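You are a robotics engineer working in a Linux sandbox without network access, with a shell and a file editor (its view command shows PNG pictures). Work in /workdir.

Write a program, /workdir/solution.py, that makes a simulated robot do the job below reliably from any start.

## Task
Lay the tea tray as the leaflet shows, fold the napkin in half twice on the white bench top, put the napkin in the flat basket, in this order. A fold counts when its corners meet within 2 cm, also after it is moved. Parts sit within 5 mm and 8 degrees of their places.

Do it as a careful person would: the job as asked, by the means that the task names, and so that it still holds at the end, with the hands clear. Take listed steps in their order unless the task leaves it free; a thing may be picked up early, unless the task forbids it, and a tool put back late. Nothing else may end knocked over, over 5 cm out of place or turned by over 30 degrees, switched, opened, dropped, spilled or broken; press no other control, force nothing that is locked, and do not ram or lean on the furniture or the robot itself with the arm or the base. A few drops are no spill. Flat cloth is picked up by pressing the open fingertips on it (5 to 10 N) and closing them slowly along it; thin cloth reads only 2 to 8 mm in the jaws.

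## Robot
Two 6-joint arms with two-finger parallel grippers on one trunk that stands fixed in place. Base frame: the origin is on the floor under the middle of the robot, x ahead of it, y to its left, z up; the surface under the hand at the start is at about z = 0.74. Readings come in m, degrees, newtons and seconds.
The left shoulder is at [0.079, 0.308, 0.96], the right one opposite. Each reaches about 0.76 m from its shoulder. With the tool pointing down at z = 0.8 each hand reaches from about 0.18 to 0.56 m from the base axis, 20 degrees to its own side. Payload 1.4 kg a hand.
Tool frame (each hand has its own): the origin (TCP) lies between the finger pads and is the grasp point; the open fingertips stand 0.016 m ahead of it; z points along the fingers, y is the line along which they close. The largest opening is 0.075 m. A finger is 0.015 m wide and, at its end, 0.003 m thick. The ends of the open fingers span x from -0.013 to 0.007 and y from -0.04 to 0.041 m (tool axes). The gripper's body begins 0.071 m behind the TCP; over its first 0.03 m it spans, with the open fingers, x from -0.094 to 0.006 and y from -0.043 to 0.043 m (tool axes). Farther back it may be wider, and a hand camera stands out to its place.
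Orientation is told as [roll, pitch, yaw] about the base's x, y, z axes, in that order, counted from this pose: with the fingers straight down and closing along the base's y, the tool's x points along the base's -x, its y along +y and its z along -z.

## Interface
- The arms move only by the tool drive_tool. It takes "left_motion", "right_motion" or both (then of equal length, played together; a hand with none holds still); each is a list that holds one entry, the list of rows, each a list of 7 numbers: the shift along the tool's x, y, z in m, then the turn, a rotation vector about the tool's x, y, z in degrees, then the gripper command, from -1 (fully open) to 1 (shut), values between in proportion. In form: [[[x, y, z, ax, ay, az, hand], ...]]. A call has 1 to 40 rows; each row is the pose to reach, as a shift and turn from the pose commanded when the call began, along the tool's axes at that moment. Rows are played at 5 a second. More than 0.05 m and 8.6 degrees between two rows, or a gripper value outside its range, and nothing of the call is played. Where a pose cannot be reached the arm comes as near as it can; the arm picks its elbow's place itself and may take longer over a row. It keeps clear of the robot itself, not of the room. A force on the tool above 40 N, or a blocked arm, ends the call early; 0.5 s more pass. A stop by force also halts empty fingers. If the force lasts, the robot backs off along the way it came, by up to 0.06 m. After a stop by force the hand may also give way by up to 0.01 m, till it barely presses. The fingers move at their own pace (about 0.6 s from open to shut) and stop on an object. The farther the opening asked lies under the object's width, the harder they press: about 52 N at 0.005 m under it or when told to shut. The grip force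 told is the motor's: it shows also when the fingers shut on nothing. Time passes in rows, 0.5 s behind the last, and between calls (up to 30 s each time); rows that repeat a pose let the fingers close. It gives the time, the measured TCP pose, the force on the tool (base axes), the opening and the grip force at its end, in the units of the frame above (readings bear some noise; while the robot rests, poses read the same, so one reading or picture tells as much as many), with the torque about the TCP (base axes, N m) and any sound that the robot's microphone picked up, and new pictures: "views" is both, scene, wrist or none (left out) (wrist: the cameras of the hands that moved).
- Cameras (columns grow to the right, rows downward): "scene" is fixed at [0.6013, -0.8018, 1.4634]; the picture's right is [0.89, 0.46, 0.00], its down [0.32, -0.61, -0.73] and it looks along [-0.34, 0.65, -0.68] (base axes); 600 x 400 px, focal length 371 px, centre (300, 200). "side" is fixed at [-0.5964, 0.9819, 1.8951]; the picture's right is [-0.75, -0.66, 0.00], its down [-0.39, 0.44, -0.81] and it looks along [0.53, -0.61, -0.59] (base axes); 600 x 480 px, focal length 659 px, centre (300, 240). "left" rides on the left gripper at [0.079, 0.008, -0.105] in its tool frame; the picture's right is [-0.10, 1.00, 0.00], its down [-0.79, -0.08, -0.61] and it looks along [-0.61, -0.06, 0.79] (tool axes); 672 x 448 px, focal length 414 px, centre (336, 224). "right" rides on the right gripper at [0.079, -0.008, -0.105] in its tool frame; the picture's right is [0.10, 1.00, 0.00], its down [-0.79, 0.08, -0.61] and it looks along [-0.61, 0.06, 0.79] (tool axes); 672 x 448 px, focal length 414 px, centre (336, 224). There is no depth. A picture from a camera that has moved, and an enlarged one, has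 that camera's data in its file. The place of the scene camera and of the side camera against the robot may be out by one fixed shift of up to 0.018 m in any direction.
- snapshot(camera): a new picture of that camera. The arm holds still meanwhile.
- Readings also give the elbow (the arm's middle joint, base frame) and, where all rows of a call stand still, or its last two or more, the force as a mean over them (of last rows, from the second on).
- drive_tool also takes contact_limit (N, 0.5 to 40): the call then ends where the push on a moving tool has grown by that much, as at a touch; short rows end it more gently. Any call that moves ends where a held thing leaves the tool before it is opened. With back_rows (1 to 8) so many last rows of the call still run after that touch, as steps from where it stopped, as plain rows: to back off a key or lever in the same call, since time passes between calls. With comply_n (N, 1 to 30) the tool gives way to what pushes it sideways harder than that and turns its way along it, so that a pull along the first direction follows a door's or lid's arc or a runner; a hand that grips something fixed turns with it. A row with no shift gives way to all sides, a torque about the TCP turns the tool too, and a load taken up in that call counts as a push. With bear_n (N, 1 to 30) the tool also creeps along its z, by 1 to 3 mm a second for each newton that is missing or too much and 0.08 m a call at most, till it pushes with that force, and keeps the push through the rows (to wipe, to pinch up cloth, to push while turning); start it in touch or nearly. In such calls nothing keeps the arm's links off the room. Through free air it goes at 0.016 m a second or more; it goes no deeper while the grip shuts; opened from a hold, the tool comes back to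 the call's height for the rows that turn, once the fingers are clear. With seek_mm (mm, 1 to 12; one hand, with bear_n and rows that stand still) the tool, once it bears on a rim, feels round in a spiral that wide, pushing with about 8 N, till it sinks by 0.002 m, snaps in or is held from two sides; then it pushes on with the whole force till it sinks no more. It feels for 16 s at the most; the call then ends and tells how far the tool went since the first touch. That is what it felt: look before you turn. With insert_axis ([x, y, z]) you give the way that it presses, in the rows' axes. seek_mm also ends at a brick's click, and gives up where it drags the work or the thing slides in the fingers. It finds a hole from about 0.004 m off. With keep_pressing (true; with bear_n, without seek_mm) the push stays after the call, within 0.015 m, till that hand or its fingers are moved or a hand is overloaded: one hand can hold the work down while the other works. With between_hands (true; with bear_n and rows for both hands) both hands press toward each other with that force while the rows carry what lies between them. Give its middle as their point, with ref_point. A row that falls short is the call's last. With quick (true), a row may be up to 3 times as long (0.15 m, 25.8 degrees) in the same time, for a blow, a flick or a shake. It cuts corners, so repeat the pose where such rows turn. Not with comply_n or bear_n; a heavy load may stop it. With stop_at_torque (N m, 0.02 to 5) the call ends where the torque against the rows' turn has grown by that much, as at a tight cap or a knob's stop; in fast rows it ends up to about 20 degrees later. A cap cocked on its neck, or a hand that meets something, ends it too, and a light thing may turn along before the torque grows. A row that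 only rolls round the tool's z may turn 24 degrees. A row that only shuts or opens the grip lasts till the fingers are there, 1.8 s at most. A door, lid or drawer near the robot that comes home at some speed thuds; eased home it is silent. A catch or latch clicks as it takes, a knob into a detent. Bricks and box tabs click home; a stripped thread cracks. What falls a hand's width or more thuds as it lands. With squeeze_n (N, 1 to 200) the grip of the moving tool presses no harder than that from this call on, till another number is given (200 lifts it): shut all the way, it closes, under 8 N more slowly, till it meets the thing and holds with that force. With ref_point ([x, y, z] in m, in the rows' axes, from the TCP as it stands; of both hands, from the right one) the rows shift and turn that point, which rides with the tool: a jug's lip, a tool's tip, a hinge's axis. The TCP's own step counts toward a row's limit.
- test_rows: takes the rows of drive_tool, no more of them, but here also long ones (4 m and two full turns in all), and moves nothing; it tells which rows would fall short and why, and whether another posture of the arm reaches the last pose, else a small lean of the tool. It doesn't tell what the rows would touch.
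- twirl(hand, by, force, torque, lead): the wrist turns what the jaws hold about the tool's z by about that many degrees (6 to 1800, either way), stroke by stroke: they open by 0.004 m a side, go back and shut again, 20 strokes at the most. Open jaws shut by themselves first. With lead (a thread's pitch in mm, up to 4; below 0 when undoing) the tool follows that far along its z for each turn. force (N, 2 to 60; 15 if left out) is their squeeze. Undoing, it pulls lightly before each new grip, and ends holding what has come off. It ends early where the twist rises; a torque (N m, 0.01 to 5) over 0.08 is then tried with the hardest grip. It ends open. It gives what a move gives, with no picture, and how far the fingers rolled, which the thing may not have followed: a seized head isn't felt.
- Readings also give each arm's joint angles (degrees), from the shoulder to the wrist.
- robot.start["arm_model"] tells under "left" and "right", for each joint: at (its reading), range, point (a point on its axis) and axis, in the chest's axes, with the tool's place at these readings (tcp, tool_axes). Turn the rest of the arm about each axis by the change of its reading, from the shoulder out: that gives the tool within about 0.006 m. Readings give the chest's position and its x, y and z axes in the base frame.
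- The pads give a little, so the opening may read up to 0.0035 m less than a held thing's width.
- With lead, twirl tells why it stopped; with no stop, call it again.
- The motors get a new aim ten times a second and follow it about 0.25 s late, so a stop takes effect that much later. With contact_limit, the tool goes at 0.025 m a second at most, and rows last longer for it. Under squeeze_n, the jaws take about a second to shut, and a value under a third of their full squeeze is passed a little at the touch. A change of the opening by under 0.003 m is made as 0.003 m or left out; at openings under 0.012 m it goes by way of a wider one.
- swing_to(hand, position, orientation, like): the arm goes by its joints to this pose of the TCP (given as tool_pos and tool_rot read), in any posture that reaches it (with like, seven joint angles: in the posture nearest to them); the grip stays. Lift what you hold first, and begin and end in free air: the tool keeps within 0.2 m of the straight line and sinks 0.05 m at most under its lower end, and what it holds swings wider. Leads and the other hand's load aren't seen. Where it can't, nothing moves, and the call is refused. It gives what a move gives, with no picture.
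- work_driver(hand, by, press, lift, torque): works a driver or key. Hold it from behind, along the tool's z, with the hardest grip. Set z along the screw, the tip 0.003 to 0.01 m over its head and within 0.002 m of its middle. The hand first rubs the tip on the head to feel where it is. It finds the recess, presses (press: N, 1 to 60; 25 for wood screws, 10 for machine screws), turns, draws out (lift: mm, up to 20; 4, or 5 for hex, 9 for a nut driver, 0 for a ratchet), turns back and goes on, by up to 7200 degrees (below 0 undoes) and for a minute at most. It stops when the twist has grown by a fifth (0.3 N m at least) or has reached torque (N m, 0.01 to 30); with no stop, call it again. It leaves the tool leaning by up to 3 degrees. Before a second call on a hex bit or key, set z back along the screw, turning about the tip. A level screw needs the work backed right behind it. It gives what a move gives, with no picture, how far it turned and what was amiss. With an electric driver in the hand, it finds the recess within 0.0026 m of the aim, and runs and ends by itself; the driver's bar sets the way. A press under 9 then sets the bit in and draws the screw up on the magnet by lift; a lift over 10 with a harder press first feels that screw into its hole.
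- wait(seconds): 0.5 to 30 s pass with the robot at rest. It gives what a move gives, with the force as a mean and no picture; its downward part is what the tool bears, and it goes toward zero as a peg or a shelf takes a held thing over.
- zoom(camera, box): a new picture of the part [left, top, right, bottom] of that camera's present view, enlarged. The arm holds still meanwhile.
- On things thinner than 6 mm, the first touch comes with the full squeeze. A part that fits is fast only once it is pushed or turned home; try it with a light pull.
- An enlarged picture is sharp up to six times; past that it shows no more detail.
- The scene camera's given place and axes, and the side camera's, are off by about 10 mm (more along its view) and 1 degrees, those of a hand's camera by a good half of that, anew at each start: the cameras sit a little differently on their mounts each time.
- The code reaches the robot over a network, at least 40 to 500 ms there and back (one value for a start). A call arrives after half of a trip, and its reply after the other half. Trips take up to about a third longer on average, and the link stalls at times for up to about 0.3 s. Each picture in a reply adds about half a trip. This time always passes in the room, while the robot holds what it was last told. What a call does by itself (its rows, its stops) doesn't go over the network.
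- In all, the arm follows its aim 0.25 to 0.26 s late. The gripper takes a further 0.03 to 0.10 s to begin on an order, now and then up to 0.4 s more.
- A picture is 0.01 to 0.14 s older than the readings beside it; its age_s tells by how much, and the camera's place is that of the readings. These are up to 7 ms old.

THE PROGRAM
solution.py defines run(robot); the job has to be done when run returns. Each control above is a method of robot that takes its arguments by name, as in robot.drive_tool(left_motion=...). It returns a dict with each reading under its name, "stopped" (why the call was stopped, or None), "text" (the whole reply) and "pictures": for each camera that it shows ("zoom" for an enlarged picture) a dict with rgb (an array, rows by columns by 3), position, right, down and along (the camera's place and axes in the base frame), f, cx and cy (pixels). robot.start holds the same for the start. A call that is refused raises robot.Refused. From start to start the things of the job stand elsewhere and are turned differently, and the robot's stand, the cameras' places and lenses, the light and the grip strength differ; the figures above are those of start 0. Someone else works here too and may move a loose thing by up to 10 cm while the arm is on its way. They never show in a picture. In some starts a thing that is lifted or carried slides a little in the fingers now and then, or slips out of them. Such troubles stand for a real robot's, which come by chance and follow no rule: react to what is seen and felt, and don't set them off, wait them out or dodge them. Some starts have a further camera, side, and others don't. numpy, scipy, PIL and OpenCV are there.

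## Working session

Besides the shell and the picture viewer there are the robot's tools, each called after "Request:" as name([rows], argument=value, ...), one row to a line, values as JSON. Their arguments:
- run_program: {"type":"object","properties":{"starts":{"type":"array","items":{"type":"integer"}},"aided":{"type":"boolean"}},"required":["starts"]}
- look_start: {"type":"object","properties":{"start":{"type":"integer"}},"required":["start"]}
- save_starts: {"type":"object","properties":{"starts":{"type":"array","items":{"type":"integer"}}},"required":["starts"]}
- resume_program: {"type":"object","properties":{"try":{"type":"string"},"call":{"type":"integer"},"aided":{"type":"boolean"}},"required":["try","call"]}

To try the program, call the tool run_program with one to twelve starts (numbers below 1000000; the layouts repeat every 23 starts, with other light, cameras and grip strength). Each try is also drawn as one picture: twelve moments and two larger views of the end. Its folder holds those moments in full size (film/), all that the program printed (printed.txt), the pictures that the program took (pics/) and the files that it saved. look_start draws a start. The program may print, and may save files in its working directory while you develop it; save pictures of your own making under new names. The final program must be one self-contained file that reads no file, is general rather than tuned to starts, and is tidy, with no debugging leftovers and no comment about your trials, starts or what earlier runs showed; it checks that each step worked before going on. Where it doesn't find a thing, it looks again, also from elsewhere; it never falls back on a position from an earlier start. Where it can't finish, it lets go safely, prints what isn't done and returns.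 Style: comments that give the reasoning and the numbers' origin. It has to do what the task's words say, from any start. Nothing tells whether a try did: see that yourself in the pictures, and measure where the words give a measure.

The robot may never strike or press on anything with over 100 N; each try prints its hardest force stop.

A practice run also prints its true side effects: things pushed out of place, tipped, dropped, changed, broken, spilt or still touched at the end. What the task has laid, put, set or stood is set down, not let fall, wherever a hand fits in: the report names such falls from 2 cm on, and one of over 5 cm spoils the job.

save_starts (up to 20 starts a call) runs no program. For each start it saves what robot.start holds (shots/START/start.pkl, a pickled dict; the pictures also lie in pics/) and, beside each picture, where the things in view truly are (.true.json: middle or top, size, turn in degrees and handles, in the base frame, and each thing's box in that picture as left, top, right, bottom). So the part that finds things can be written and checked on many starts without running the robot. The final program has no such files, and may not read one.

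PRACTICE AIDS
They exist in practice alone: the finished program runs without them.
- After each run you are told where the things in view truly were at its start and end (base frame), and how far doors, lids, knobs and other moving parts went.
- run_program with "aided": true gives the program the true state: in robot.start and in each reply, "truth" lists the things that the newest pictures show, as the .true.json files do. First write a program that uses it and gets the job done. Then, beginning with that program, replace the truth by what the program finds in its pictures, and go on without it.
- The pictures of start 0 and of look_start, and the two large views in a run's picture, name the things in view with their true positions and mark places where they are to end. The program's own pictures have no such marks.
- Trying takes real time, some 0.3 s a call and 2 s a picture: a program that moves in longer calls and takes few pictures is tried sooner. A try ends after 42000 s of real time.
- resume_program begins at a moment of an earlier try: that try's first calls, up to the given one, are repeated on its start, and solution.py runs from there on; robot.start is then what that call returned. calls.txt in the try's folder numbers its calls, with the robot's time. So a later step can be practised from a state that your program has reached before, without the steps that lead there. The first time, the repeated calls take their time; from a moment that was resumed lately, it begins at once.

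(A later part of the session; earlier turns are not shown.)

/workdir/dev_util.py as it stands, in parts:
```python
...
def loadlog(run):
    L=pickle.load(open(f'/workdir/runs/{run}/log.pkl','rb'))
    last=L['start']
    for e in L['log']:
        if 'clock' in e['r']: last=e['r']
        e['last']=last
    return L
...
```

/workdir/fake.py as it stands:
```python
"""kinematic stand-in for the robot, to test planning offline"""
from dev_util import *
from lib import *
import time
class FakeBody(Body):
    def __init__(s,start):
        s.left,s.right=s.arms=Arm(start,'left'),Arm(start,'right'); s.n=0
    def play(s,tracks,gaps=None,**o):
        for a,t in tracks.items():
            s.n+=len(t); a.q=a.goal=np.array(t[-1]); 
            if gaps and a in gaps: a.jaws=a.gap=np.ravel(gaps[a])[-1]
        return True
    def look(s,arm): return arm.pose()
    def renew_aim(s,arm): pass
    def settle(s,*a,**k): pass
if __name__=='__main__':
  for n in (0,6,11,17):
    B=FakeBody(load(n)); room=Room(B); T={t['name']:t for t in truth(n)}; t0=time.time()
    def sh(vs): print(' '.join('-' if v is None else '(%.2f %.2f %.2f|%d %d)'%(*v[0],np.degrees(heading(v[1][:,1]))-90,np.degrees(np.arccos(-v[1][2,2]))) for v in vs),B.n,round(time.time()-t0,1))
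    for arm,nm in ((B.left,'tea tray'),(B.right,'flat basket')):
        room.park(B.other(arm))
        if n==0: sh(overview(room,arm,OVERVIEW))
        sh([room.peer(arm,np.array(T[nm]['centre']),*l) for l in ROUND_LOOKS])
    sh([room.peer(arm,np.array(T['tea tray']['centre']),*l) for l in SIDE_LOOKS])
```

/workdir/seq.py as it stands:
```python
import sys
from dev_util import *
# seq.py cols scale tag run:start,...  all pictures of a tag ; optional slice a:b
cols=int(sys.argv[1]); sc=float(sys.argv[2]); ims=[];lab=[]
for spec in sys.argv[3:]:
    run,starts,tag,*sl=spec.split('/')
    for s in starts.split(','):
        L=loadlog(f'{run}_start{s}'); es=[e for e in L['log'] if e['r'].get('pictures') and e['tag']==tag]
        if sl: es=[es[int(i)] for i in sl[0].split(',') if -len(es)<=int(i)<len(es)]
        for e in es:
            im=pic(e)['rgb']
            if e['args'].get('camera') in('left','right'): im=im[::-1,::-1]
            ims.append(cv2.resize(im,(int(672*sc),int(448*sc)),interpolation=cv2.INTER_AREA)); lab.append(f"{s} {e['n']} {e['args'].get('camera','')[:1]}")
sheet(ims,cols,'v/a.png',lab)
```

View /workdir/v/a.png

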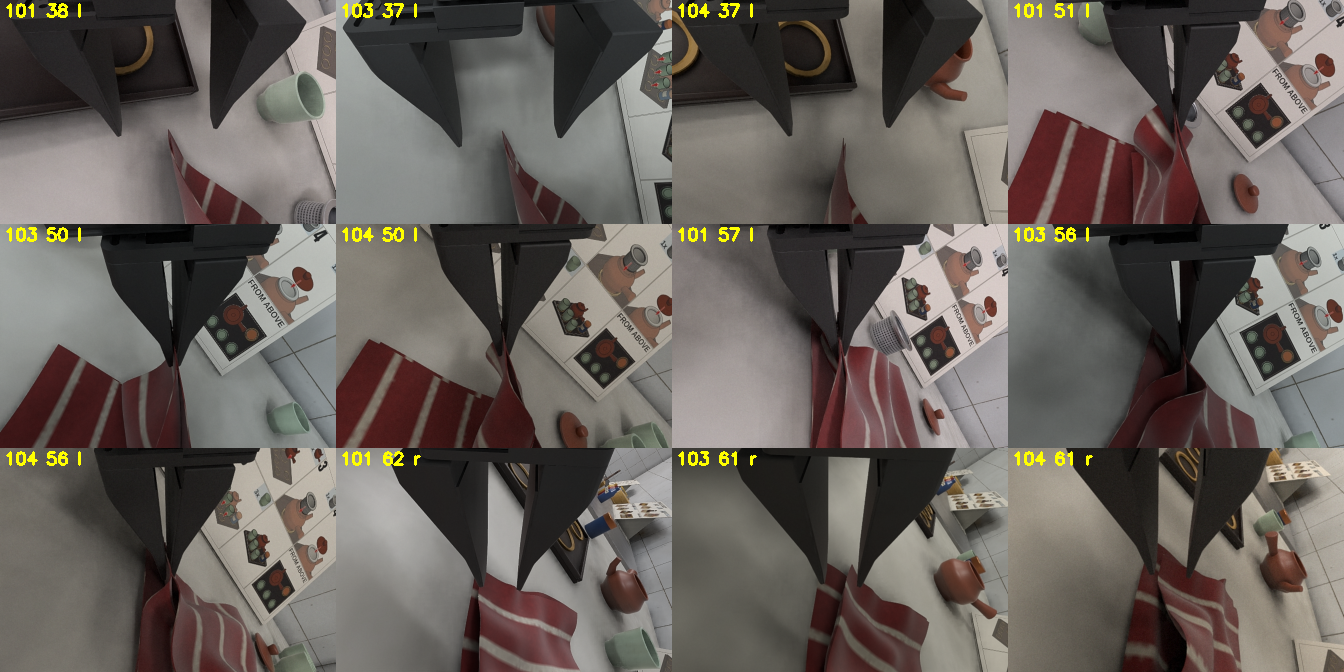

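```bash
cd /workdir && for s in 101 103 104 106 108 109 111 2 20 6 8; do echo "== $s"; grep -E "FIRST|SECOND| F1 | fin | rel | apex | mid | low |PACKET|gripped|BASKET|turned" runs/037_start$s/trace.txt | cut -c1-140; done; cat t44.py
```

```text
== 101
2 FIRST [0.45,-0.16,0.74] 0.5585053606381855 40
21 F1 [304,154,1] [301,142,1] [0,147,1] [2,149,1] 16.3 16.1
21 SECOND 0 [0.305,-0.074,0.74] A [20,12,-90] [55,0,40] [45,0,-85] B [35,0,-130] [35,0,-100] [55,0,-90] sp 15
34 fin [301,155,1] [300,143,1] [0,143,11] [4,136,17] 74.5 2.1
43 rel [-34.,2.,-9.] [-21.,-1.,-12.]
47 apex [84,149,1] [74,145,3] [198,153,149] [199,141,155] 2.1 2.1
50 mid [84,149,1] [74,145,3] [137,150,95] [137,139,100] 2.1 2.1
56 low [-3,2,-9] [7,-2,-7] [-3,5,6] [-1,-5,10] max 20 2.1 20.2
60 PACKET [-9,3,-10] [1,0,-7] [5,3,6] [3,-6,10] max 25 75.0 20.2
72 gripped [-10,4,-9] [1,0,-6] [6,3,5] [3,-7,11] max 26 75.0 1.8
76 turned [-62,20,-2] [-54,26,0] [65,-17,-2] [51,-29,3] max 132 75.0 1.8
83 BASKET [-55,28,17] [-51,25,26] [61,-21,-24] [45,-31,-19] max 132 75.0 75.0
== 103
2 FIRST [0.435,-0.04,0.74] 0.5585053606381855 0
21 F1 [304,149,2] [301,147,1] [0,149,1] [3,147,2] 15.6 16.0
21 SECOND 0 [0.293,0.052,0.74] A [20,12,-90] [55,0,0] [45,0,-85] B [45,0,-130] [25,0,-100] [55,0,-90] sp 15
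33 fin [300,150,2] [297,148,1] [-4,137,10] [3,129,17] 74.9 2.0
42 rel [-36.,-0.,-13.] [-21.,-2.,-12.]
46 apex [73,126,1] [66,126,2] [204,154,168] [207,140,169] 2.3 2.0
49 mid [82,128,1] [75,128,2] [117,130,106] [122,116,109] 2.3 2.0
55 low [-4,-3,-10] [3,-2,-10] [3,10,9] [-1,-5,11] max 23 2.3 19.9
59 PACKET [-4,-6,-8] [3,-5,-8] [4,9,5] [-2,2,11] max 21 74.9 19.9
== 104
2 FIRST [0.435,-0.085,0.74] 0.4188790204786391 40
21 F1 [306,153,2] [300,143,1] [-2,143,1] [3,153,1] 16.2 16.4
21 SECOND 0 [0.303,0.023,0.74] A [20,-10,-90] [55,0,40] [45,0,-85] B [35,0,-130] [35,0,-100] [55,0,-90] sp 10
33 fin [302,150,2] [296,142,1] [3,156,31] [9,156,29] 74.9 1.8
42 rel [-29.,-2.,-6.] [-26.,-3.,-2.]
46 apex [102,169,1] [92,167,3] [203,149,156] [207,146,153] 2.2 1.8
49 mid [100,169,1] [91,167,2] [156,169,96] [161,167,93] 2.2 1.8
55 low [-4,2,-7] [4,-1,-6] [2,0,8] [-2,-2,7] max 16 2.0 20.3
59 PACKET [-9,2,0] [0,0,0] [10,-2,0] [-2,0,2] max 19 74.9 20.3
74 gripped [-9,4,-1] [0,1,-1] [11,-4,-1] [-3,-1,2] max 21 74.9 1.6
78 turned [-20,4,-1] [-13,5,0] [19,-1,-1] [14,-9,1] max 39 74.9 1.8
85 BASKET [-22,3,12] [-21,2,14] [25,3,-13] [18,-8,-14] max 53 74.9 74.5
== 106
2 FIRST [0.435,-0.04,0.74] 0.2792526803190927 75
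21 F1 [305,150,2] [302,146,1] [-1,150,1] [3,146,2] 15.8 15.8
21 SECOND 0 [0.323,0.085,0.74] A [20,-10,-90] [55,0,75] [45,0,-85] B [35,0,-130] [35,0,-100] [55,0,-90] sp 15
36 fin [301,150,2] [298,145,1] [4,155,31] [11,149,35] 74.9 2.0
47 rel [-35.,2.,-6.] [-25.,-1.,-4.]
51 apex [76,125,1] [70,124,1] [203,151,153] [207,142,155] 2.0 2.0
54 mid [81,126,1] [73,125,1] [125,126,96] [129,117,97] 2.0 2.0
60 low [-6,1,-8] [1,1,-8] [5,4,7] [0,-6,8] max 18 2.0 19.8
64 PACKET [-10,2,-1] [-2,1,-1] [11,2,-1] [1,-5,3] max 20 74.9 19.8
79 gripped [-10,1,-1] [-3,0,-1] [11,3,-1] [2,-4,2] max 21 74.9 1.7
83 turned [-74,32,0] [-71,32,0] [79,-27,0] [67,-37,2] max 163 74.9 1.7
90 BASKET [-87,45,-9] [-64,34,0] [80,-35,6] [71,-44,2] max 185 74.9 74.9
== 108
2 FIRST [0.42,-0.07,0.74] 0.2792526803190927 40
21 F1 [304,151,2] [302,145,1] [0,149,1] [2,147,2] 16.3 16.2
21 SECOND 0 [0.312,0.056,0.74] A [20,-10,-90] [55,0,40] [45,0,-85] B [35,0,-130] [35,0,-100] [55,0,-90] sp 11
36 fin [300,150,2] [299,143,1] [9,163,35] [14,157,38] 75.0 2.1
47 rel [-34.,-2.,-11.] [-24.,-3.,-9.]
51 apex [78,137,1] [75,136,1] [201,158,155] [204,148,156] 2.1 2.1
54 mid [78,138,1] [75,136,1] [128,143,94] [131,133,95] 2.1 2.1
60 low [-3,0,-9] [0,-2,-9] [3,6,8] [0,-4,8] max 19 2.1 20.0
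64 PACKET [-6,0,-1] [-3,-1,-1] [2,6,1] [7,-5,-1] max 13 75.0 20.0
79 gripped [-6,0,-1] [-3,-1,-1] [3,7,1] [7,-6,0] max 14 75.0 2.2
83 turned [-25,12,-1] [-21,12,-1] [28,-6,-1] [19,-18,2] max 55 75.0 1.8
90 BASKET [-31,9,9] [-26,10,15] [33,-4,-15] [24,-15,-11] max 69 75.0 75.0
== 109
2 FIRST [0.435,-0.145,0.74] 0.5585053606381855 75
20 F1 [304,149,2] [301,147,1] [-1,148,1] [3,148,1] 16.3 15.6
20 SECOND 0 [0.295,-0.052,0.74] A [20,12,-90] [55,0,75] [45,0,-85] B [35,0,-130] [35,0,-100] [55,0,-90] sp 14
30 fin [300,150,2] [297,147,1] [-5,137,9] [3,126,16] 74.9 1.9
38 rel [-34.,4.,-0.] [-18.,-1.,-6.]
42 apex [76,124,1] [74,128,2] [207,154,146] [205,137,152] 1.9 1.9
45 mid [76,124,1] [74,129,2] [134,131,94] [132,115,101] 1.9 1.9
51 low [-3,-3,-8] [0,0,-7] [-1,9,3] [4,-6,10] max 19 1.9 20.2
55 PACKET [-15,1,-2] [-12,5,-1] [20,1,-2] [7,-7,4] max 34 74.9 20.2
67 gripped [-15,-1,-2] [-13,4,-1] [21,3,-2] [7,-5,5] max 35 74.9 1.9
71 turned [-15,1,-2] [-13,4,-1] [22,2,-2] [6,-7,3] max 37 74.9 1.9
78 BASKET [-17,4,-2] [-14,3,-1] [22,1,-2] [8,-8,3] max 39 74.9 74.9
== 111
2 FIRST [0.45,-0.07,0.74] 0.6981317007977318 0
21 F1 [306,149,2] [300,147,1] [-1,148,1] [4,148,2] 16.3 16.1
21 SECOND 0 [0.3,0.001,0.74] A [20,12,-90] [55,0,0] [45,0,-85] B [35,0,-130] [25,0,-100] [55,0,-90] sp 13
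36 fin [302,151,2] [298,148,1] [-3,137,10] [6,127,16] 74.9 1.9
48 rel [-38.,-2.,-6.] [-22.,-3.,-7.]
52 apex [98,135,1] [82,131,2] [203,155,159] [205,139,164] 1.9 1.9
55 mid [101,135,1] [85,132,2] [140,138,104] [142,122,109] 1.9 1.9
61 low [-9,0,-10] [7,-2,-8] [2,9,8] [0,-7,12] max 24 1.9 20.4
65 PACKET [-14,-2,0] [1,-3,0] [3,11,0] [10,-5,0] max 24 74.4 20.4
77 gripped [-18,3,0] [-1,1,0] [10,7,0] [9,-11,1] max 29 74.4 1.9
81 turned [-75,10,-1] [-62,20,0] [72,-8,-1] [65,-22,0] max 148 74.4 1.9
88 BASKET [-70,13,9] [-62,16,17] [72,-6,-10] [60,-22,-14] max 144 74.4 74.4
== 2
2 FIRST [0.435,0.02,0.74] 0.5585053606381855 0
21 F1 [231,150,1] [233,146,1] [64,32,1] [80,264,1] 15.6 15.9
21 SECOND 0 [0.334,0.017,0.74] A [20,12,-90] [55,0,0] [45,0,-85] B [45,0,-130] [35,0,-100] [55,0,-90] sp 18
== 20
2 FIRST [0.45,-0.16,0.74] 0.5585053606381855 75
21 F1 [303,151,2] [302,145,1] [1,148,1] [3,148,2] 15.6 15.9
21 SECOND 0 [0.309,-0.069,0.74] A [20,12,-90] [55,0,75] [45,0,-85] B [35,0,-130] [45,0,-100] [55,0,-90] sp 14
34 fin [300,151,2] [300,145,1] [-1,141,11] [4,133,17] 75.0 2.1
44 rel [-33.,1.,-6.] [-20.,-1.,-9.]
48 apex [70,112,1] [70,113,2] [200,153,154] [201,140,159] 2.1 2.1
51 mid [71,112,1] [71,113,2] [121,115,97] [122,103,102] 2.1 2.1
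== 6
2 FIRST [0.435,0.065,0.74] 0.4188790204786391 40
20 F1 [306,151,2] [299,145,1] [-2,155,1] [5,141,2] 16.2 16.1
20 SECOND 0 [0.306,0.169,0.74] A [20,12,-90] [55,0,40] [45,0,-85] B [45,0,-130] [15,0,-100] [55,0,-90] sp 10
46 fin [304,152,2] [297,146,1] [-2,146,15] [25,115,26] 75.0 1.6
56 rel [-47.,1.,-23.] [-9.,-2.,-10.]
60 apex [100,124,1] [85,159,1] [197,159,167] [210,123,158] 1.9 1.6
63 mid [100,124,1] [84,158,1] [131,149,108] [148,115,102] 1.9 1.6
69 low [-10,-17,-10] [14,19,-10] [9,16,14] [-13,-17,8] max 48 1.9 20.3
73 PACKET [-12,-16,0] [13,18,0] [15,10,0] [-16,-12,2] max 42 75.0 20.3
88 gripped [-12,-9,-1] [11,24,-1] [13,15,-1] [-11,-30,5] max 58 75.0 0.0
92 turned [1,-16,-1] [-13,23,-1] [-5,19,-1] [17,-26,5] max 57 75.0 0.0
99 BASKET [1,-16,-1] [-13,23,-1] [-5,19,-1] [17,-26,5] max 57 75.0 75.0
== 8
2 FIRST [0.435,-0.025,0.74] 0.4188790204786391 75
21 F1 [305,148,2] [300,148,1] [-1,147,1] [4,149,1] 15.7 15.4
21 SECOND 0 [0.307,0.086,0.74] A [20,12,-90] [55,0,75] [45,0,-85] B [45,0,-130] [25,0,-100] [55,0,-90] sp 14
33 fin [300,150,2] [296,149,1] [-6,134,9] [3,123,17] 75.0 2.0
43 rel [-34.,1.,-14.] [-18.,-1.,-13.]
47 apex [76,138,1] [73,143,2] [197,152,154] [201,137,156] 2.2 2.0
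50 mid [74,137,1] [72,143,2] [121,141,103] [125,126,105] 2.2 1.7
56 low [-2,-3,-9] [0,2,-7] [3,9,8] [-2,-8,10] max 21 2.2 20.4
60 PACKET [-3,-6,-1] [-1,-1,0] [6,8,0] [-2,-2,2] max 16 75.0 20.4
70 gripped [-3,-7,-1] [0,-1,0] [6,8,0] [-2,-1,2] max 17 75.0 1.7
74 turned [-32,19,-1] [-33,24,0] [36,-15,-1] [29,-29,1] max 81 75.0 1.7
81 BASKET [-32,10,22] [-31,8,27] [37,-4,-26] [26,-15,-25] max 86 75.0 75.0
# dry run of the napkin experiment with a kinematic stand-in
import sys,os,time; from fake import *
src=open('solution.py').read().replace("open('trace.txt','w',buffering=1)","None")
G={}; exec(src,G); verbose=len(sys.argv)>2
class FB(G['Body']):
    def __init__(s,r): s.left,s.right=s.arms=G['Arm'](r.start,'left'),G['Arm'](r.start,'right'); s.n=0; s.worst=1
    def play(s,tracks,gaps=None,pushes=None,**o):
        n=len(next(iter(tracks.values()))); s.n+=n+3
        for a,t in tracks.items():
            rows=np.array(a.rows(t,np.broadcast_to((gaps or {}).get(a,a.jaws),n),np.broadcast_to((pushes or {}).get(a,0.),n))[0]); prev=np.zeros(7)
            for r in rows:
                if np.linalg.norm(r[:3]-prev[:3])>.05 or np.linalg.norm(turn_of(turn(rad(r[3:6]))@turn(rad(prev[3:6])).T))>rad(8.6): import traceback; print('BIGROW',[f.name+":"+str(f.lineno) for f in traceback.extract_stack()[1:-1]]); break
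                prev=r
        for i in range(n):
            for a,t in tracks.items(): a.q=a.goal=np.array(t[i])
            (c,r),(c2,r2)=(G['arm_balls'](a,a.q,.02) for a in s.arms); v=(cdist(c,c2)-r[:,None]-r2).min(); s.worst=min(s.worst,v)
            if v<0 and i==n-1: import traceback; print("CLASH",round(v,3),[f.name+":"+str(f.lineno) for f in traceback.extract_stack()[1:-1]])
        for a in tracks:
            a.force=np.array([0,0,np.ravel((pushes or {}).get(a,0.))[-1]])
            if gaps and a in gaps: a.jaws=np.ravel(gaps[a])[-1]; a.gap=max(a.jaws,.003)
        return True
    def look(s,arm): return arm.pose()
    def renew_aim(s,arm): pass
    def settle(s,*a,**k): pass
    def take(s,r): return r
S={}
def trace(*a):
    if a[0]=='FIRST': S['first']=a[1],rad(a[2]),a[3]
    if a[0]=='SECOND': S['H']=a[1]; S['sign']=1 if a[4]=='left' else -1; S['H']=a[1]+[.135,0,0]
    if verbose or a[0] in('FIRST','SECOND','THIRD','skip','GAVE UP') or 'Traceback' in str(a[0]): print(*a,end=' | ')
G['Body']=FB; G['trace']=trace; G['shot']=lambda *a:None; G['save_room']=lambda r,room: print(' rows',room.body.n,'arms apart',round(room.body.worst,3))
nap0=G['nap']
def fake_nap(robot,label=''):
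    C=nap0(robot,'').copy()
    if os.environ.get('STRIP') and S.setdefault('n',[0]).append(0) is None and len(S['n'])>2: return np.array([.451,C[:,1].mean(),BENCH])+np.outer([1,-1,-1,1],[0,.152,0])
    if 'H' in S: C=np.tile(S['H']+[0,.075*S['sign'],0],(4,1))
    elif 'first' in S: m,ang,d=S['first']; C=m-.074*d*flat(ang)+np.outer([1,-1,-1,1],flat(ang+np.pi/2))*.152
    return C
G['nap']=fake_nap
for n in (sys.argv[1].split(',')):
    class R: start=dict(load(int(n)%23),truth=truth(int(n)%23)); Refused=Exception; wait=lambda **k:dict(R.start,pictures={})
    G['trace']=trace; S.clear(); G['os'].getcwd=lambda:'start'+n; print(n,end=' '); t0=time.time(); G['run'](R); print('   %.0fs'%(time.time()-t0))
```

```bash
cd /workdir && python3 seq.py 4 0.5 037/101,103,104,106,108,109,111,2,20,6,8/packet 037/101,103,104,106,108/down
```

```text
(no output)
```

View /workdir/v/a.png

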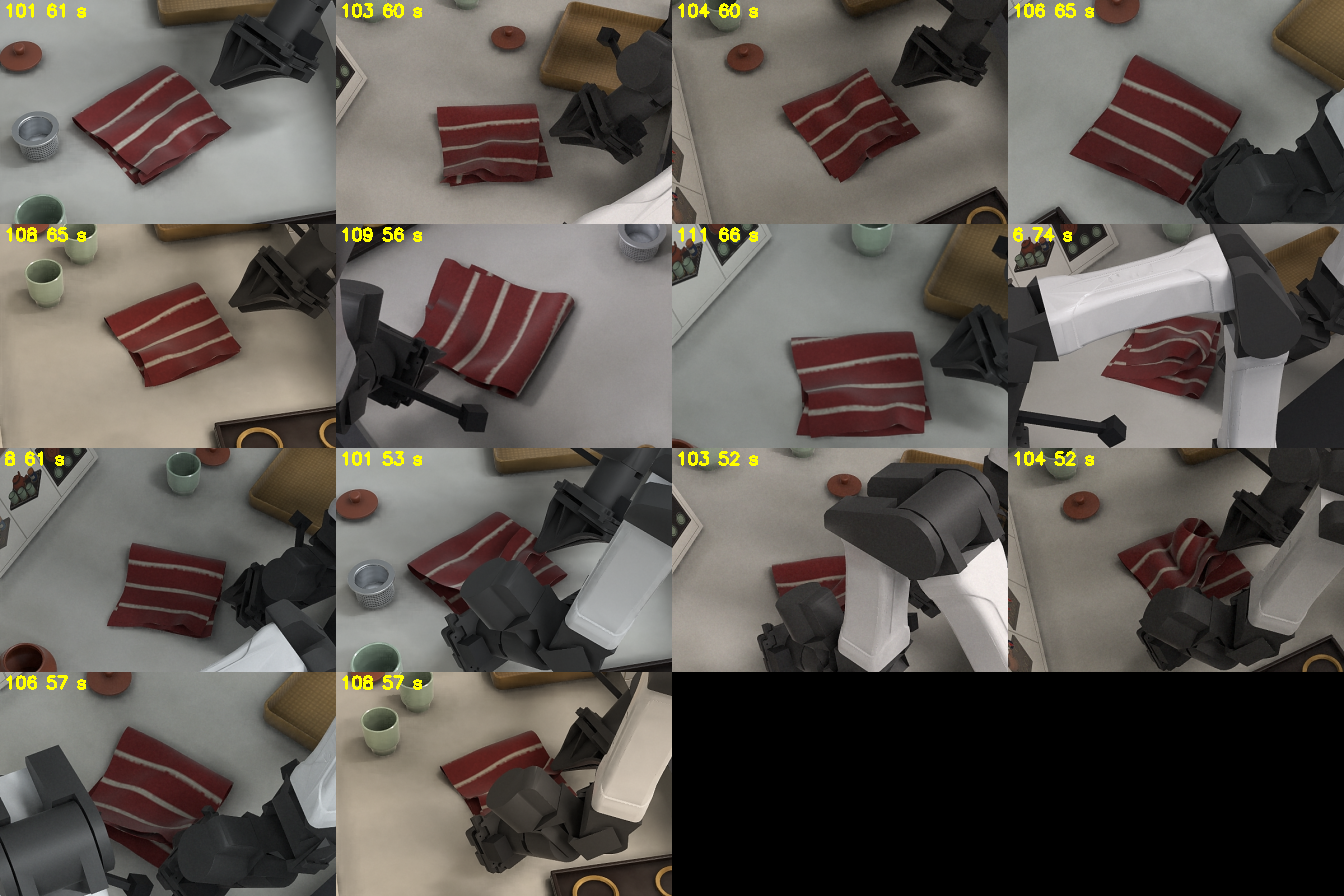

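```bash
cd /workdir && cat exp/w.py | tail -22 | cut -c1-420; cat t66.py | cut -c1-250; cat > t69.py <<'E'
from dev_util import *
import sys
from scipy.spatial.transform import Rotation
for s in sys.argv[1:]:
    L=loadlog(s); C0=None; print(s)
    for e in L['log'][:18]:
        r=e['r']
        t=[t for t in r.get('truth',[]) if t['name']=='napkin']
        if not t or 'clock' not in r: continue
        C=np.array(t[0]['own_corners']); C0=C if C0 is None else C0
        if e['n']>6: print(e['n'],e['call'][:5],len(next(iter(e['args'].values()))[0]) if e['call']=='drive_tool' else '',((C-C0)[:,:2]*1e3).round().astype(int).tolist(),'top',round((t[0]['top_z']-.74)*1e3),'F',r['left_force'],r['right_force'],'gap',r['left_finger_gap'],r['right_finger_gap'],'rot',r['left_tool_rot'],r['right_tool_rot'])
E
python3 t69.py 037_start100 037_start2 037_start101 | cut -c1-260
```

```text
            st.append((.03*(z<.021),[grip(H,at_height(k.place+a*w,BENCH+z),way,l,tilt,spin) for l in leans]))
        return abs(tilt),st
    st=plan(room,[[style(t,90) for t in (0,-10,-20,10)]])
    if not st: raise Trouble('no carry %s'%WHY[-8:])
    a,lv=tube_grip(room,st[0][0],st[1][0],.048); st=[[g.shifted(lv*UP)] for g, in st]
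    def say(label):
        C=nap(robot); R=about_z(way-np.pi/2); trace(label,*[np.round((C[i]-C[0])@R*1e3).astype(int) for i in (3,2,1)],'max %d'%(cdist(C,C).max()*1e3),((C[0]-k.place)@R*1e3).round())
    move(room,[[a],st[2]],.008); say('LIFT %.1f'%(H.gap*1e3)); picture(robot,'held',nose+.06*u)
    move(room,st[2:5],.012); say('rim'); picture(robot,'rim',k.place+.12*w); move(room,st[4:],.012); say('laid'); picture(robot,'laid',k.place)
    jaws(room,st[-1],st[-1],.004,.03); move(room,[st[-1],[st[-1][0].backed(.05)]],.008); room.park(H); say('BASKET'); picture(robot,'basket',k.place)
@guarded
def run(robot,room,n):
    i=STARTS.index(n); C=nap(robot); napkin=Strip(C.mean(0),heading((C[[3,2]]-C[[0,1]]).mean(0)))
    for strip in strips(room,napkin)[:150]:
        st=second_fold(room,flap_of(strip)) and first_fold(room,napkin,strip)
        if st: break
    else: raise Trouble('no plan')
    trace('FIRST',strip.middle,strip.way); centre_fold(robot,room,st,strip); s=strip_now(robot); tell(robot,s,'F1')
    st=second_fold(room,flap_of(s))
    if not st:
        trace('moved plan'); st=[[g._replace(tips=s.middle+about_z(s.way-strip.way)@(g.tips-strip.middle),way=g.way+s.way-strip.way) for g in gs] for gs in second_fold(room,flap_of(strip))]
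    fold2(robot,room,s,st,i); carry(robot,room,s,(.05,.07)[i%2])
import sys
from fake import *
import glob; exec(open('exp/cals.py').read())
rows=[]
for d in sorted(glob.glob('runs/03[03-7]_start*')):
    n=d.split('start')[1]
    try: L=loadlog(d[5:])
    except Exception: continue
    if 'arm_model' not in L['start']: continue
    log=[e for e in L['log'] if e['call']=='drive_tool']
    k=next((i for i,e in enumerate(log) if e['args'].get('squeeze_n')==30 and 'left_motion' in e['args'] and 'right_motion' in e['args']),None)
    if k is None: continue
    N=lambda e:np.array([t for t in e['r']['truth'] if t['name']=='napkin'][0]['own_corners'])*1e3
    try:
        C0=N(log[k-1]); ax=unit(C0[3]+C0[2]-C0[0]-C0[1]); P=(N(log[k+1])-C0)@ax
        j=next(i for i in range(k+3,len(log)) if log[i]['r']['left_finger_gap']>.012); H=N(log[min(j+1,len(log)-1)])
    except Exception as ex: continue
    v=H[0]+H[3]-H[1]-H[2]; v[2]=0; v=unit(v); u=np.cross(v,UP)
    for side,(a,b) in (('left',(0,3)),('right',(1,2))):
        arm=Arm(L['start'],side); o,sh,m,r=map(np.array,CALS[n][side]); arm.offset,arm.shift=o,sh
        def st(e):
            arm.read(e['r']); R=arm.pose()[1]; y=R[:,1]*np.sign(R[:,1]@ax)
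            return np.degrees(np.arcsin(y[2])),(arm.tips()*1e3-(C0[a]+C0[b])/2)@ax,arm.force[2],-np.array(e['r'][side+'_wrist_torque'])@np.cross(UP,ax),arm.gap*1e3,arm.tips()[2]*1e3-740,np.degrees(np.arccos(-R[2,2]))
        kk=k-1
        while 'squeeze_n' in log[kk]['args']: kk-=1
        free,p,s=st(log[kk-1]),st(log[k-1]),st(log[k+1])
        rows.append((d[5:].replace('_start',' '),side[0],free[0],p[0],s[0],p[1],s[1],p[2],s[2],p[3],s[4],P[a],-P[b],(H[b]-H[a])@u,p[6],p[5]))
for r in sorted(rows,key=lambda r:r[13]): 
    if abs(r[13]-2)>9 or r[10]<.8 or len(sys.argv)>1: print('%-8s %s roll free %4.1f press %4.1f shut %4.1f | x %4.1f %4.1f | F %4.1f %4.1f T %5.2f | gap %.1f | in %3d %3d | laid %4d | tilt %d z %.1f'%r)
A=np.array([r[2:] for r in rows]); good=(abs(A[:,11]-2)<=9)&(A[:,8]>.8); print(len(A),good.sum()); np.set_printoptions(precision=2,suppress=True,linewidth=150); print(A[good].mean(0)); print(A[good].std(0))
pickle.dump(rows,open('/tmp/f1.pkl','wb'))
037_start100
7 drive 1 [[0, 0], [0, 0], [0, 0], [0, 0]] top 2 F [-3.5, 0.2, 1.5] [-2.1, -0.9, -2.1] gap 0.0551 0.0551 rot [-1.6, 1.5, -93.5] [-1.4, -6.9, 90.1]
8 drive 1 [[0, 0], [0, 0], [0, 0], [0, 0]] top 2 F [-4.5, 2.4, 1.2] [-0.2, -1.2, -1.8] gap 0.0551 0.0551 rot [-1.8, 1.7, -93.5] [-1.7, -6.7, 90.4]
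9 drive 5 [[0, 0], [0, 0], [0, 0], [0, 0]] top 2 F [-0.9, 0.9, 4.2] [0.1, 0.1, 2.3] gap 0.0551 0.0551 rot [-2.0, 1.7, -93.4] [-2.4, -7.2, 90.6]
10 drive 5 [[0, 0], [0, 0], [0, 0], [0, 0]] top 2 F [1.3, -0.6, 8.1] [1.1, 0.2, 8.5] gap 0.0551 0.0549 rot [-2.1, 1.6, -93.4] [-2.3, -7.3, 90.6]
11 drive 1 [[14, -1], [14, -1], [-1, 7], [-18, 7]] top 17 F [-0.1, -0.7, 9.6] [1.5, 1.9, 9.5] gap 0.0265 0.0263 rot [-2.2, 1.6, -93.3] [-1.7, -7.2, 90.5]
12 drive 3 [[27, 2], [19, 2], [-3, 13], [-30, 8]] top 20 F [0.9, -1.3, 8.9] [0.2, 0.1, 9.2] gap 0.002 0.0 rot [-2.1, 1.6, -93.3] [-1.8, -7.1, 90.5]
13 drive 3 [[27, 2], [19, 2], [-3, 13], [-30, 8]] top 20 F [-2.1, 1.5, 4.3] [-2.4, -1.9, 2.4] gap 0.002 0.0 rot [-2.0, 1.8, -93.3] [-1.9, -7.0, 90.5]
14 drive 4 [[27, 3], [18, 3], [-3, 12], [-29, 9]] top 22 F [0.6, -0.3, 0.1] [-0.9, 0.6, -0.1] gap 0.002 0.0 rot [-2.1, 1.8, -93.2] [-2.3, -7.2, 90.6]
15 drive 1 [[26, 3], [18, 4], [-3, 12], [-29, 9]] top 25 F [5.5, -3.7, -3.0] [5.3, 2.8, -2.7] gap 0.002 0.0 rot [-2.2, 1.9, -93.6] [-2.2, -7.2, 90.5]
16 drive 29 [[284, 30], [123, 234], [-1, 87], [-2, 37]] top 162 F [-7.9, 3.8, -2.0] [-10.4, -3.5, -2.3] gap 0.002 0.0 rot [10.4, 2.4, -68.2] [-26.7, -4.8, 118.3]
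17 drive 6 [[284, 30], [123, 234], [-1, 87], [-4, 37]] top 162 F [-6.8, 2.7, -1.8] [-6.6, -2.6, -0.9] gap 0.002 0.0 rot [10.4, 2.3, -68.2] [-26.8, -4.8, 118.3]
18 drive 27 [[202, 2], [99, 235], [6, 90], [-89, -12]] top 74 F [1.1, -1.0, 0.2] [2.5, 1.0, 1.5] gap 0.002 0.0 rot [33.9, 3.7, -67.6] [-37.4, -3.9, 119.2]
037_start2
7 drive 1 [[0, 0], [0, 0], [0, 0], [0, 0]] top 2 F [1.9, -1.2, -0.8] [-1.1, 0.8, 1.4] gap 0.0549 0.0549 rot [-2.1, 1.7, -85.9] [-0.4, -9.4, 91.4]
8 drive 1 [[0, 0], [0, 0], [0, 0], [0, 0]] top 2 F [1.1, -0.9, -0.7] [-1.0, 0.1, 0.6] gap 0.0549 0.0549 rot [-2.2, 1.6, -85.8] [-0.4, -9.4, 91.4]
9 drive 5 [[0, 0], [0, 0], [0, 0], [0, 0]] top 2 F [0.1, 0.1, 3.2] [-1.8, -0.6, 4.3] gap 0.0549 0.0549 rot [-1.4, 1.3, -85.7] [-0.5, -9.4, 91.4]
10 drive 5 [[0, 0], [0, 0], [0, 0], [0, 0]] top 2 F [-0.2, 0.4, 8.1] [0.2, -0.3, 8.9] gap 0.0549 0.0549 rot [-1.6, 1.1, -85.7] [-0.3, -9.5, 91.3]
11 drive 1 [[21, 0], [23, 0], [-30, -17], [16, -22]] top 18 F [-1.8, 0.2, 8.9] [-1.0, -0.2, 8.5] gap 0.0 0.0021 rot [-2.7, 1.3, -85.3] [-0.1, -9.7, 91.3]
12 drive 3 [[21, 0], [23, 0], [-29, -17], [16, -22]] top 18 F [-1.5, -0.3, 9.4] [-0.1, 0.5, 8.4] gap 0.0 0.0018 rot [-2.7, 1.3, -85.3] [-0.1, -9.7, 91.3]
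13 drive 3 [[21, 0], [23, 0], [-30, -17], [16, -22]] top 18 F [-1.0, -1.6, 2.7] [-3.6, -1.0, 3.4] gap 0.0 0.0018 rot [-2.4, 1.5, -85.2] [-0.3, -9.7, 91.3]
14 drive 4 [[21, -1], [21, -1], [-29, -19], [16, -23]] top 21 F [0.3, 0.3, 0.1] [0.0, 0.3, 0.3] gap 0.0 0.0018 rot [-1.7, 1.0, -85.2] [0.2, -9.4, 91.2]
15 drive 1 [[21, -1], [20, -2], [-30, -21], [16, -24]] top 24 F [-2.4, 0.3, -2.6] [7.3, 4.9, -3.0] gap 0.0 0.0018 rot [-1.9, 1.4, -85.6] [0.2, -9.1, 90.8]
16 drive 25 [[132, -212], [376, 87], [86, 69], [5, -104]] top 162 F [-14.0, 3.6, -2.9] [-7.2, -3.4, -0.4] gap 0.0 0.0018 rot [-1.1, 1.7, -55.7] [-35.8, -7.6, 126.2]
17 drive 6 [[132, -212], [369, 82], [75, 55], [5, -104]] top 162 F [-7.2, 1.3, -1.0] [-4.4, -1.4, 0.3] gap 0.0 0.0018 rot [-1.0, 1.7, -55.6] [-35.8, -7.6, 126.2]
18 drive 27 [[110, -215], [283, 18], [-21, 11], [4, -102]] top 61 F [0.5, -0.1, 1.3] [-0.3, 0.3, 2.4] gap 0.0 0.0018 rot [34.9, 1.1, -56.0] [-36.8, -7.4, 126.5]
037_start101
7 drive 1 [[0, 0], [0, 0], [0, 0], [0, 0]] top 2 F [0.5, 0.2, 0.2] [1.8, 0.3, -0.8] gap 0.055 0.055 rot [-0.7, -8.3, -95.2] [-1.3, 1.0, -92.7]
8 drive 1 [[0, 0], [0, 0], [0, 0], [0, 0]] top 2 F [4.2, -3.1, -0.7] [4.8, -0.3, -1.8] gap 0.055 0.055 rot [-0.8, -8.2, -95.2] [-1.7, 1.0, -92.5]
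9 drive 5 [[0, 0], [0, 0], [0, 0], [0, 0]] top 2 F [0.2, -1.0, 4.8] [-0.3, 0.3, 1.8] gap 0.055 0.055 rot [-0.7, -8.3, -95.2] [-1.2, 1.0, -92.6]
10 drive 5 [[0, 0], [0, 0], [0, -1], [0, 0]] top 2 F [0.1, 0.7, 7.1] [1.1, 0.0, 10.7] gap 0.055 0.055 rot [-0.8, -8.3, -95.2] [-1.3, 0.5, -92.6]
11 drive 4 [[0, 0], [0, 0], [0, -1], [0, 0]] top 2 F [2.0, -2.7, 10.4] [-0.9, -1.1, 10.0] gap 0.055 0.055 rot [-0.8, -8.3, -95.3] [-1.3, 0.5, -92.7]
12 drive 1 [[28, 2], [20, 3], [-22, 2], [-25, 2]] top 18 F [-0.5, -0.4, 11.0] [-1.4, -0.3, 10.7] gap 0.0021 0.0018 rot [-1.1, -8.2, -95.1] [-1.4, 0.7, -92.7]
13 drive 3 [[29, 2], [20, 3], [-22, 2], [-25, 2]] top 18 F [-1.0, 0.9, 10.5] [-2.5, -0.4, 10.9] gap 0.0018 0.0018 rot [-1.1, -8.2, -95.1] [-1.4, 0.7, -92.7]
14 drive 3 [[28, 2], [20, 3], [-22, 2], [-25, 2]] top 18 F [-2.8, 4.5, 2.6] [-0.8, -0.9, 2.6] gap 0.0018 0.0018 rot [-0.8, -8.1, -95.1] [-1.4, 1.0, -92.7]
15 drive 4 [[24, 0], [21, 0], [-23, 1], [-25, 2]] top 28 F [0.8, -1.1, -2.8] [0.8, -1.0, -1.9] gap 0.0018 0.0018 rot [-0.8, -8.1, -95.1] [-1.2, 1.0, -92.8]
16 drive 32 [[256, 31], [404, 82], [147, 103], [1, 61]] top 165 F [-5.8, 6.4, -2.3] [-8.4, 1.2, 0.0] gap 0.0018 0.0018 rot [33.1, -4.5, -65.9] [34.2, 1.2, -58.4]
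17 drive 6 [[253, 29], [406, 85], [145, 101], [-14, 56]] top 165 F [-4.8, 6.1, -1.0] [-5.6, -0.1, 0.0] gap 0.0018 0.0018 rot [33.1, -4.6, -65.9] [34.2, 1.2, -58.4]
18 drive 27 [[197, -2], [361, 46], [68, 59], [-104, 7]] top 28 F [-2.9, 10.2, 2.8] [-0.1, 0.1, 2.1] gap 0.0018 0.0018 rot [34.2, -4.3, -65.5] [34.8, 1.8, -58.5]
```

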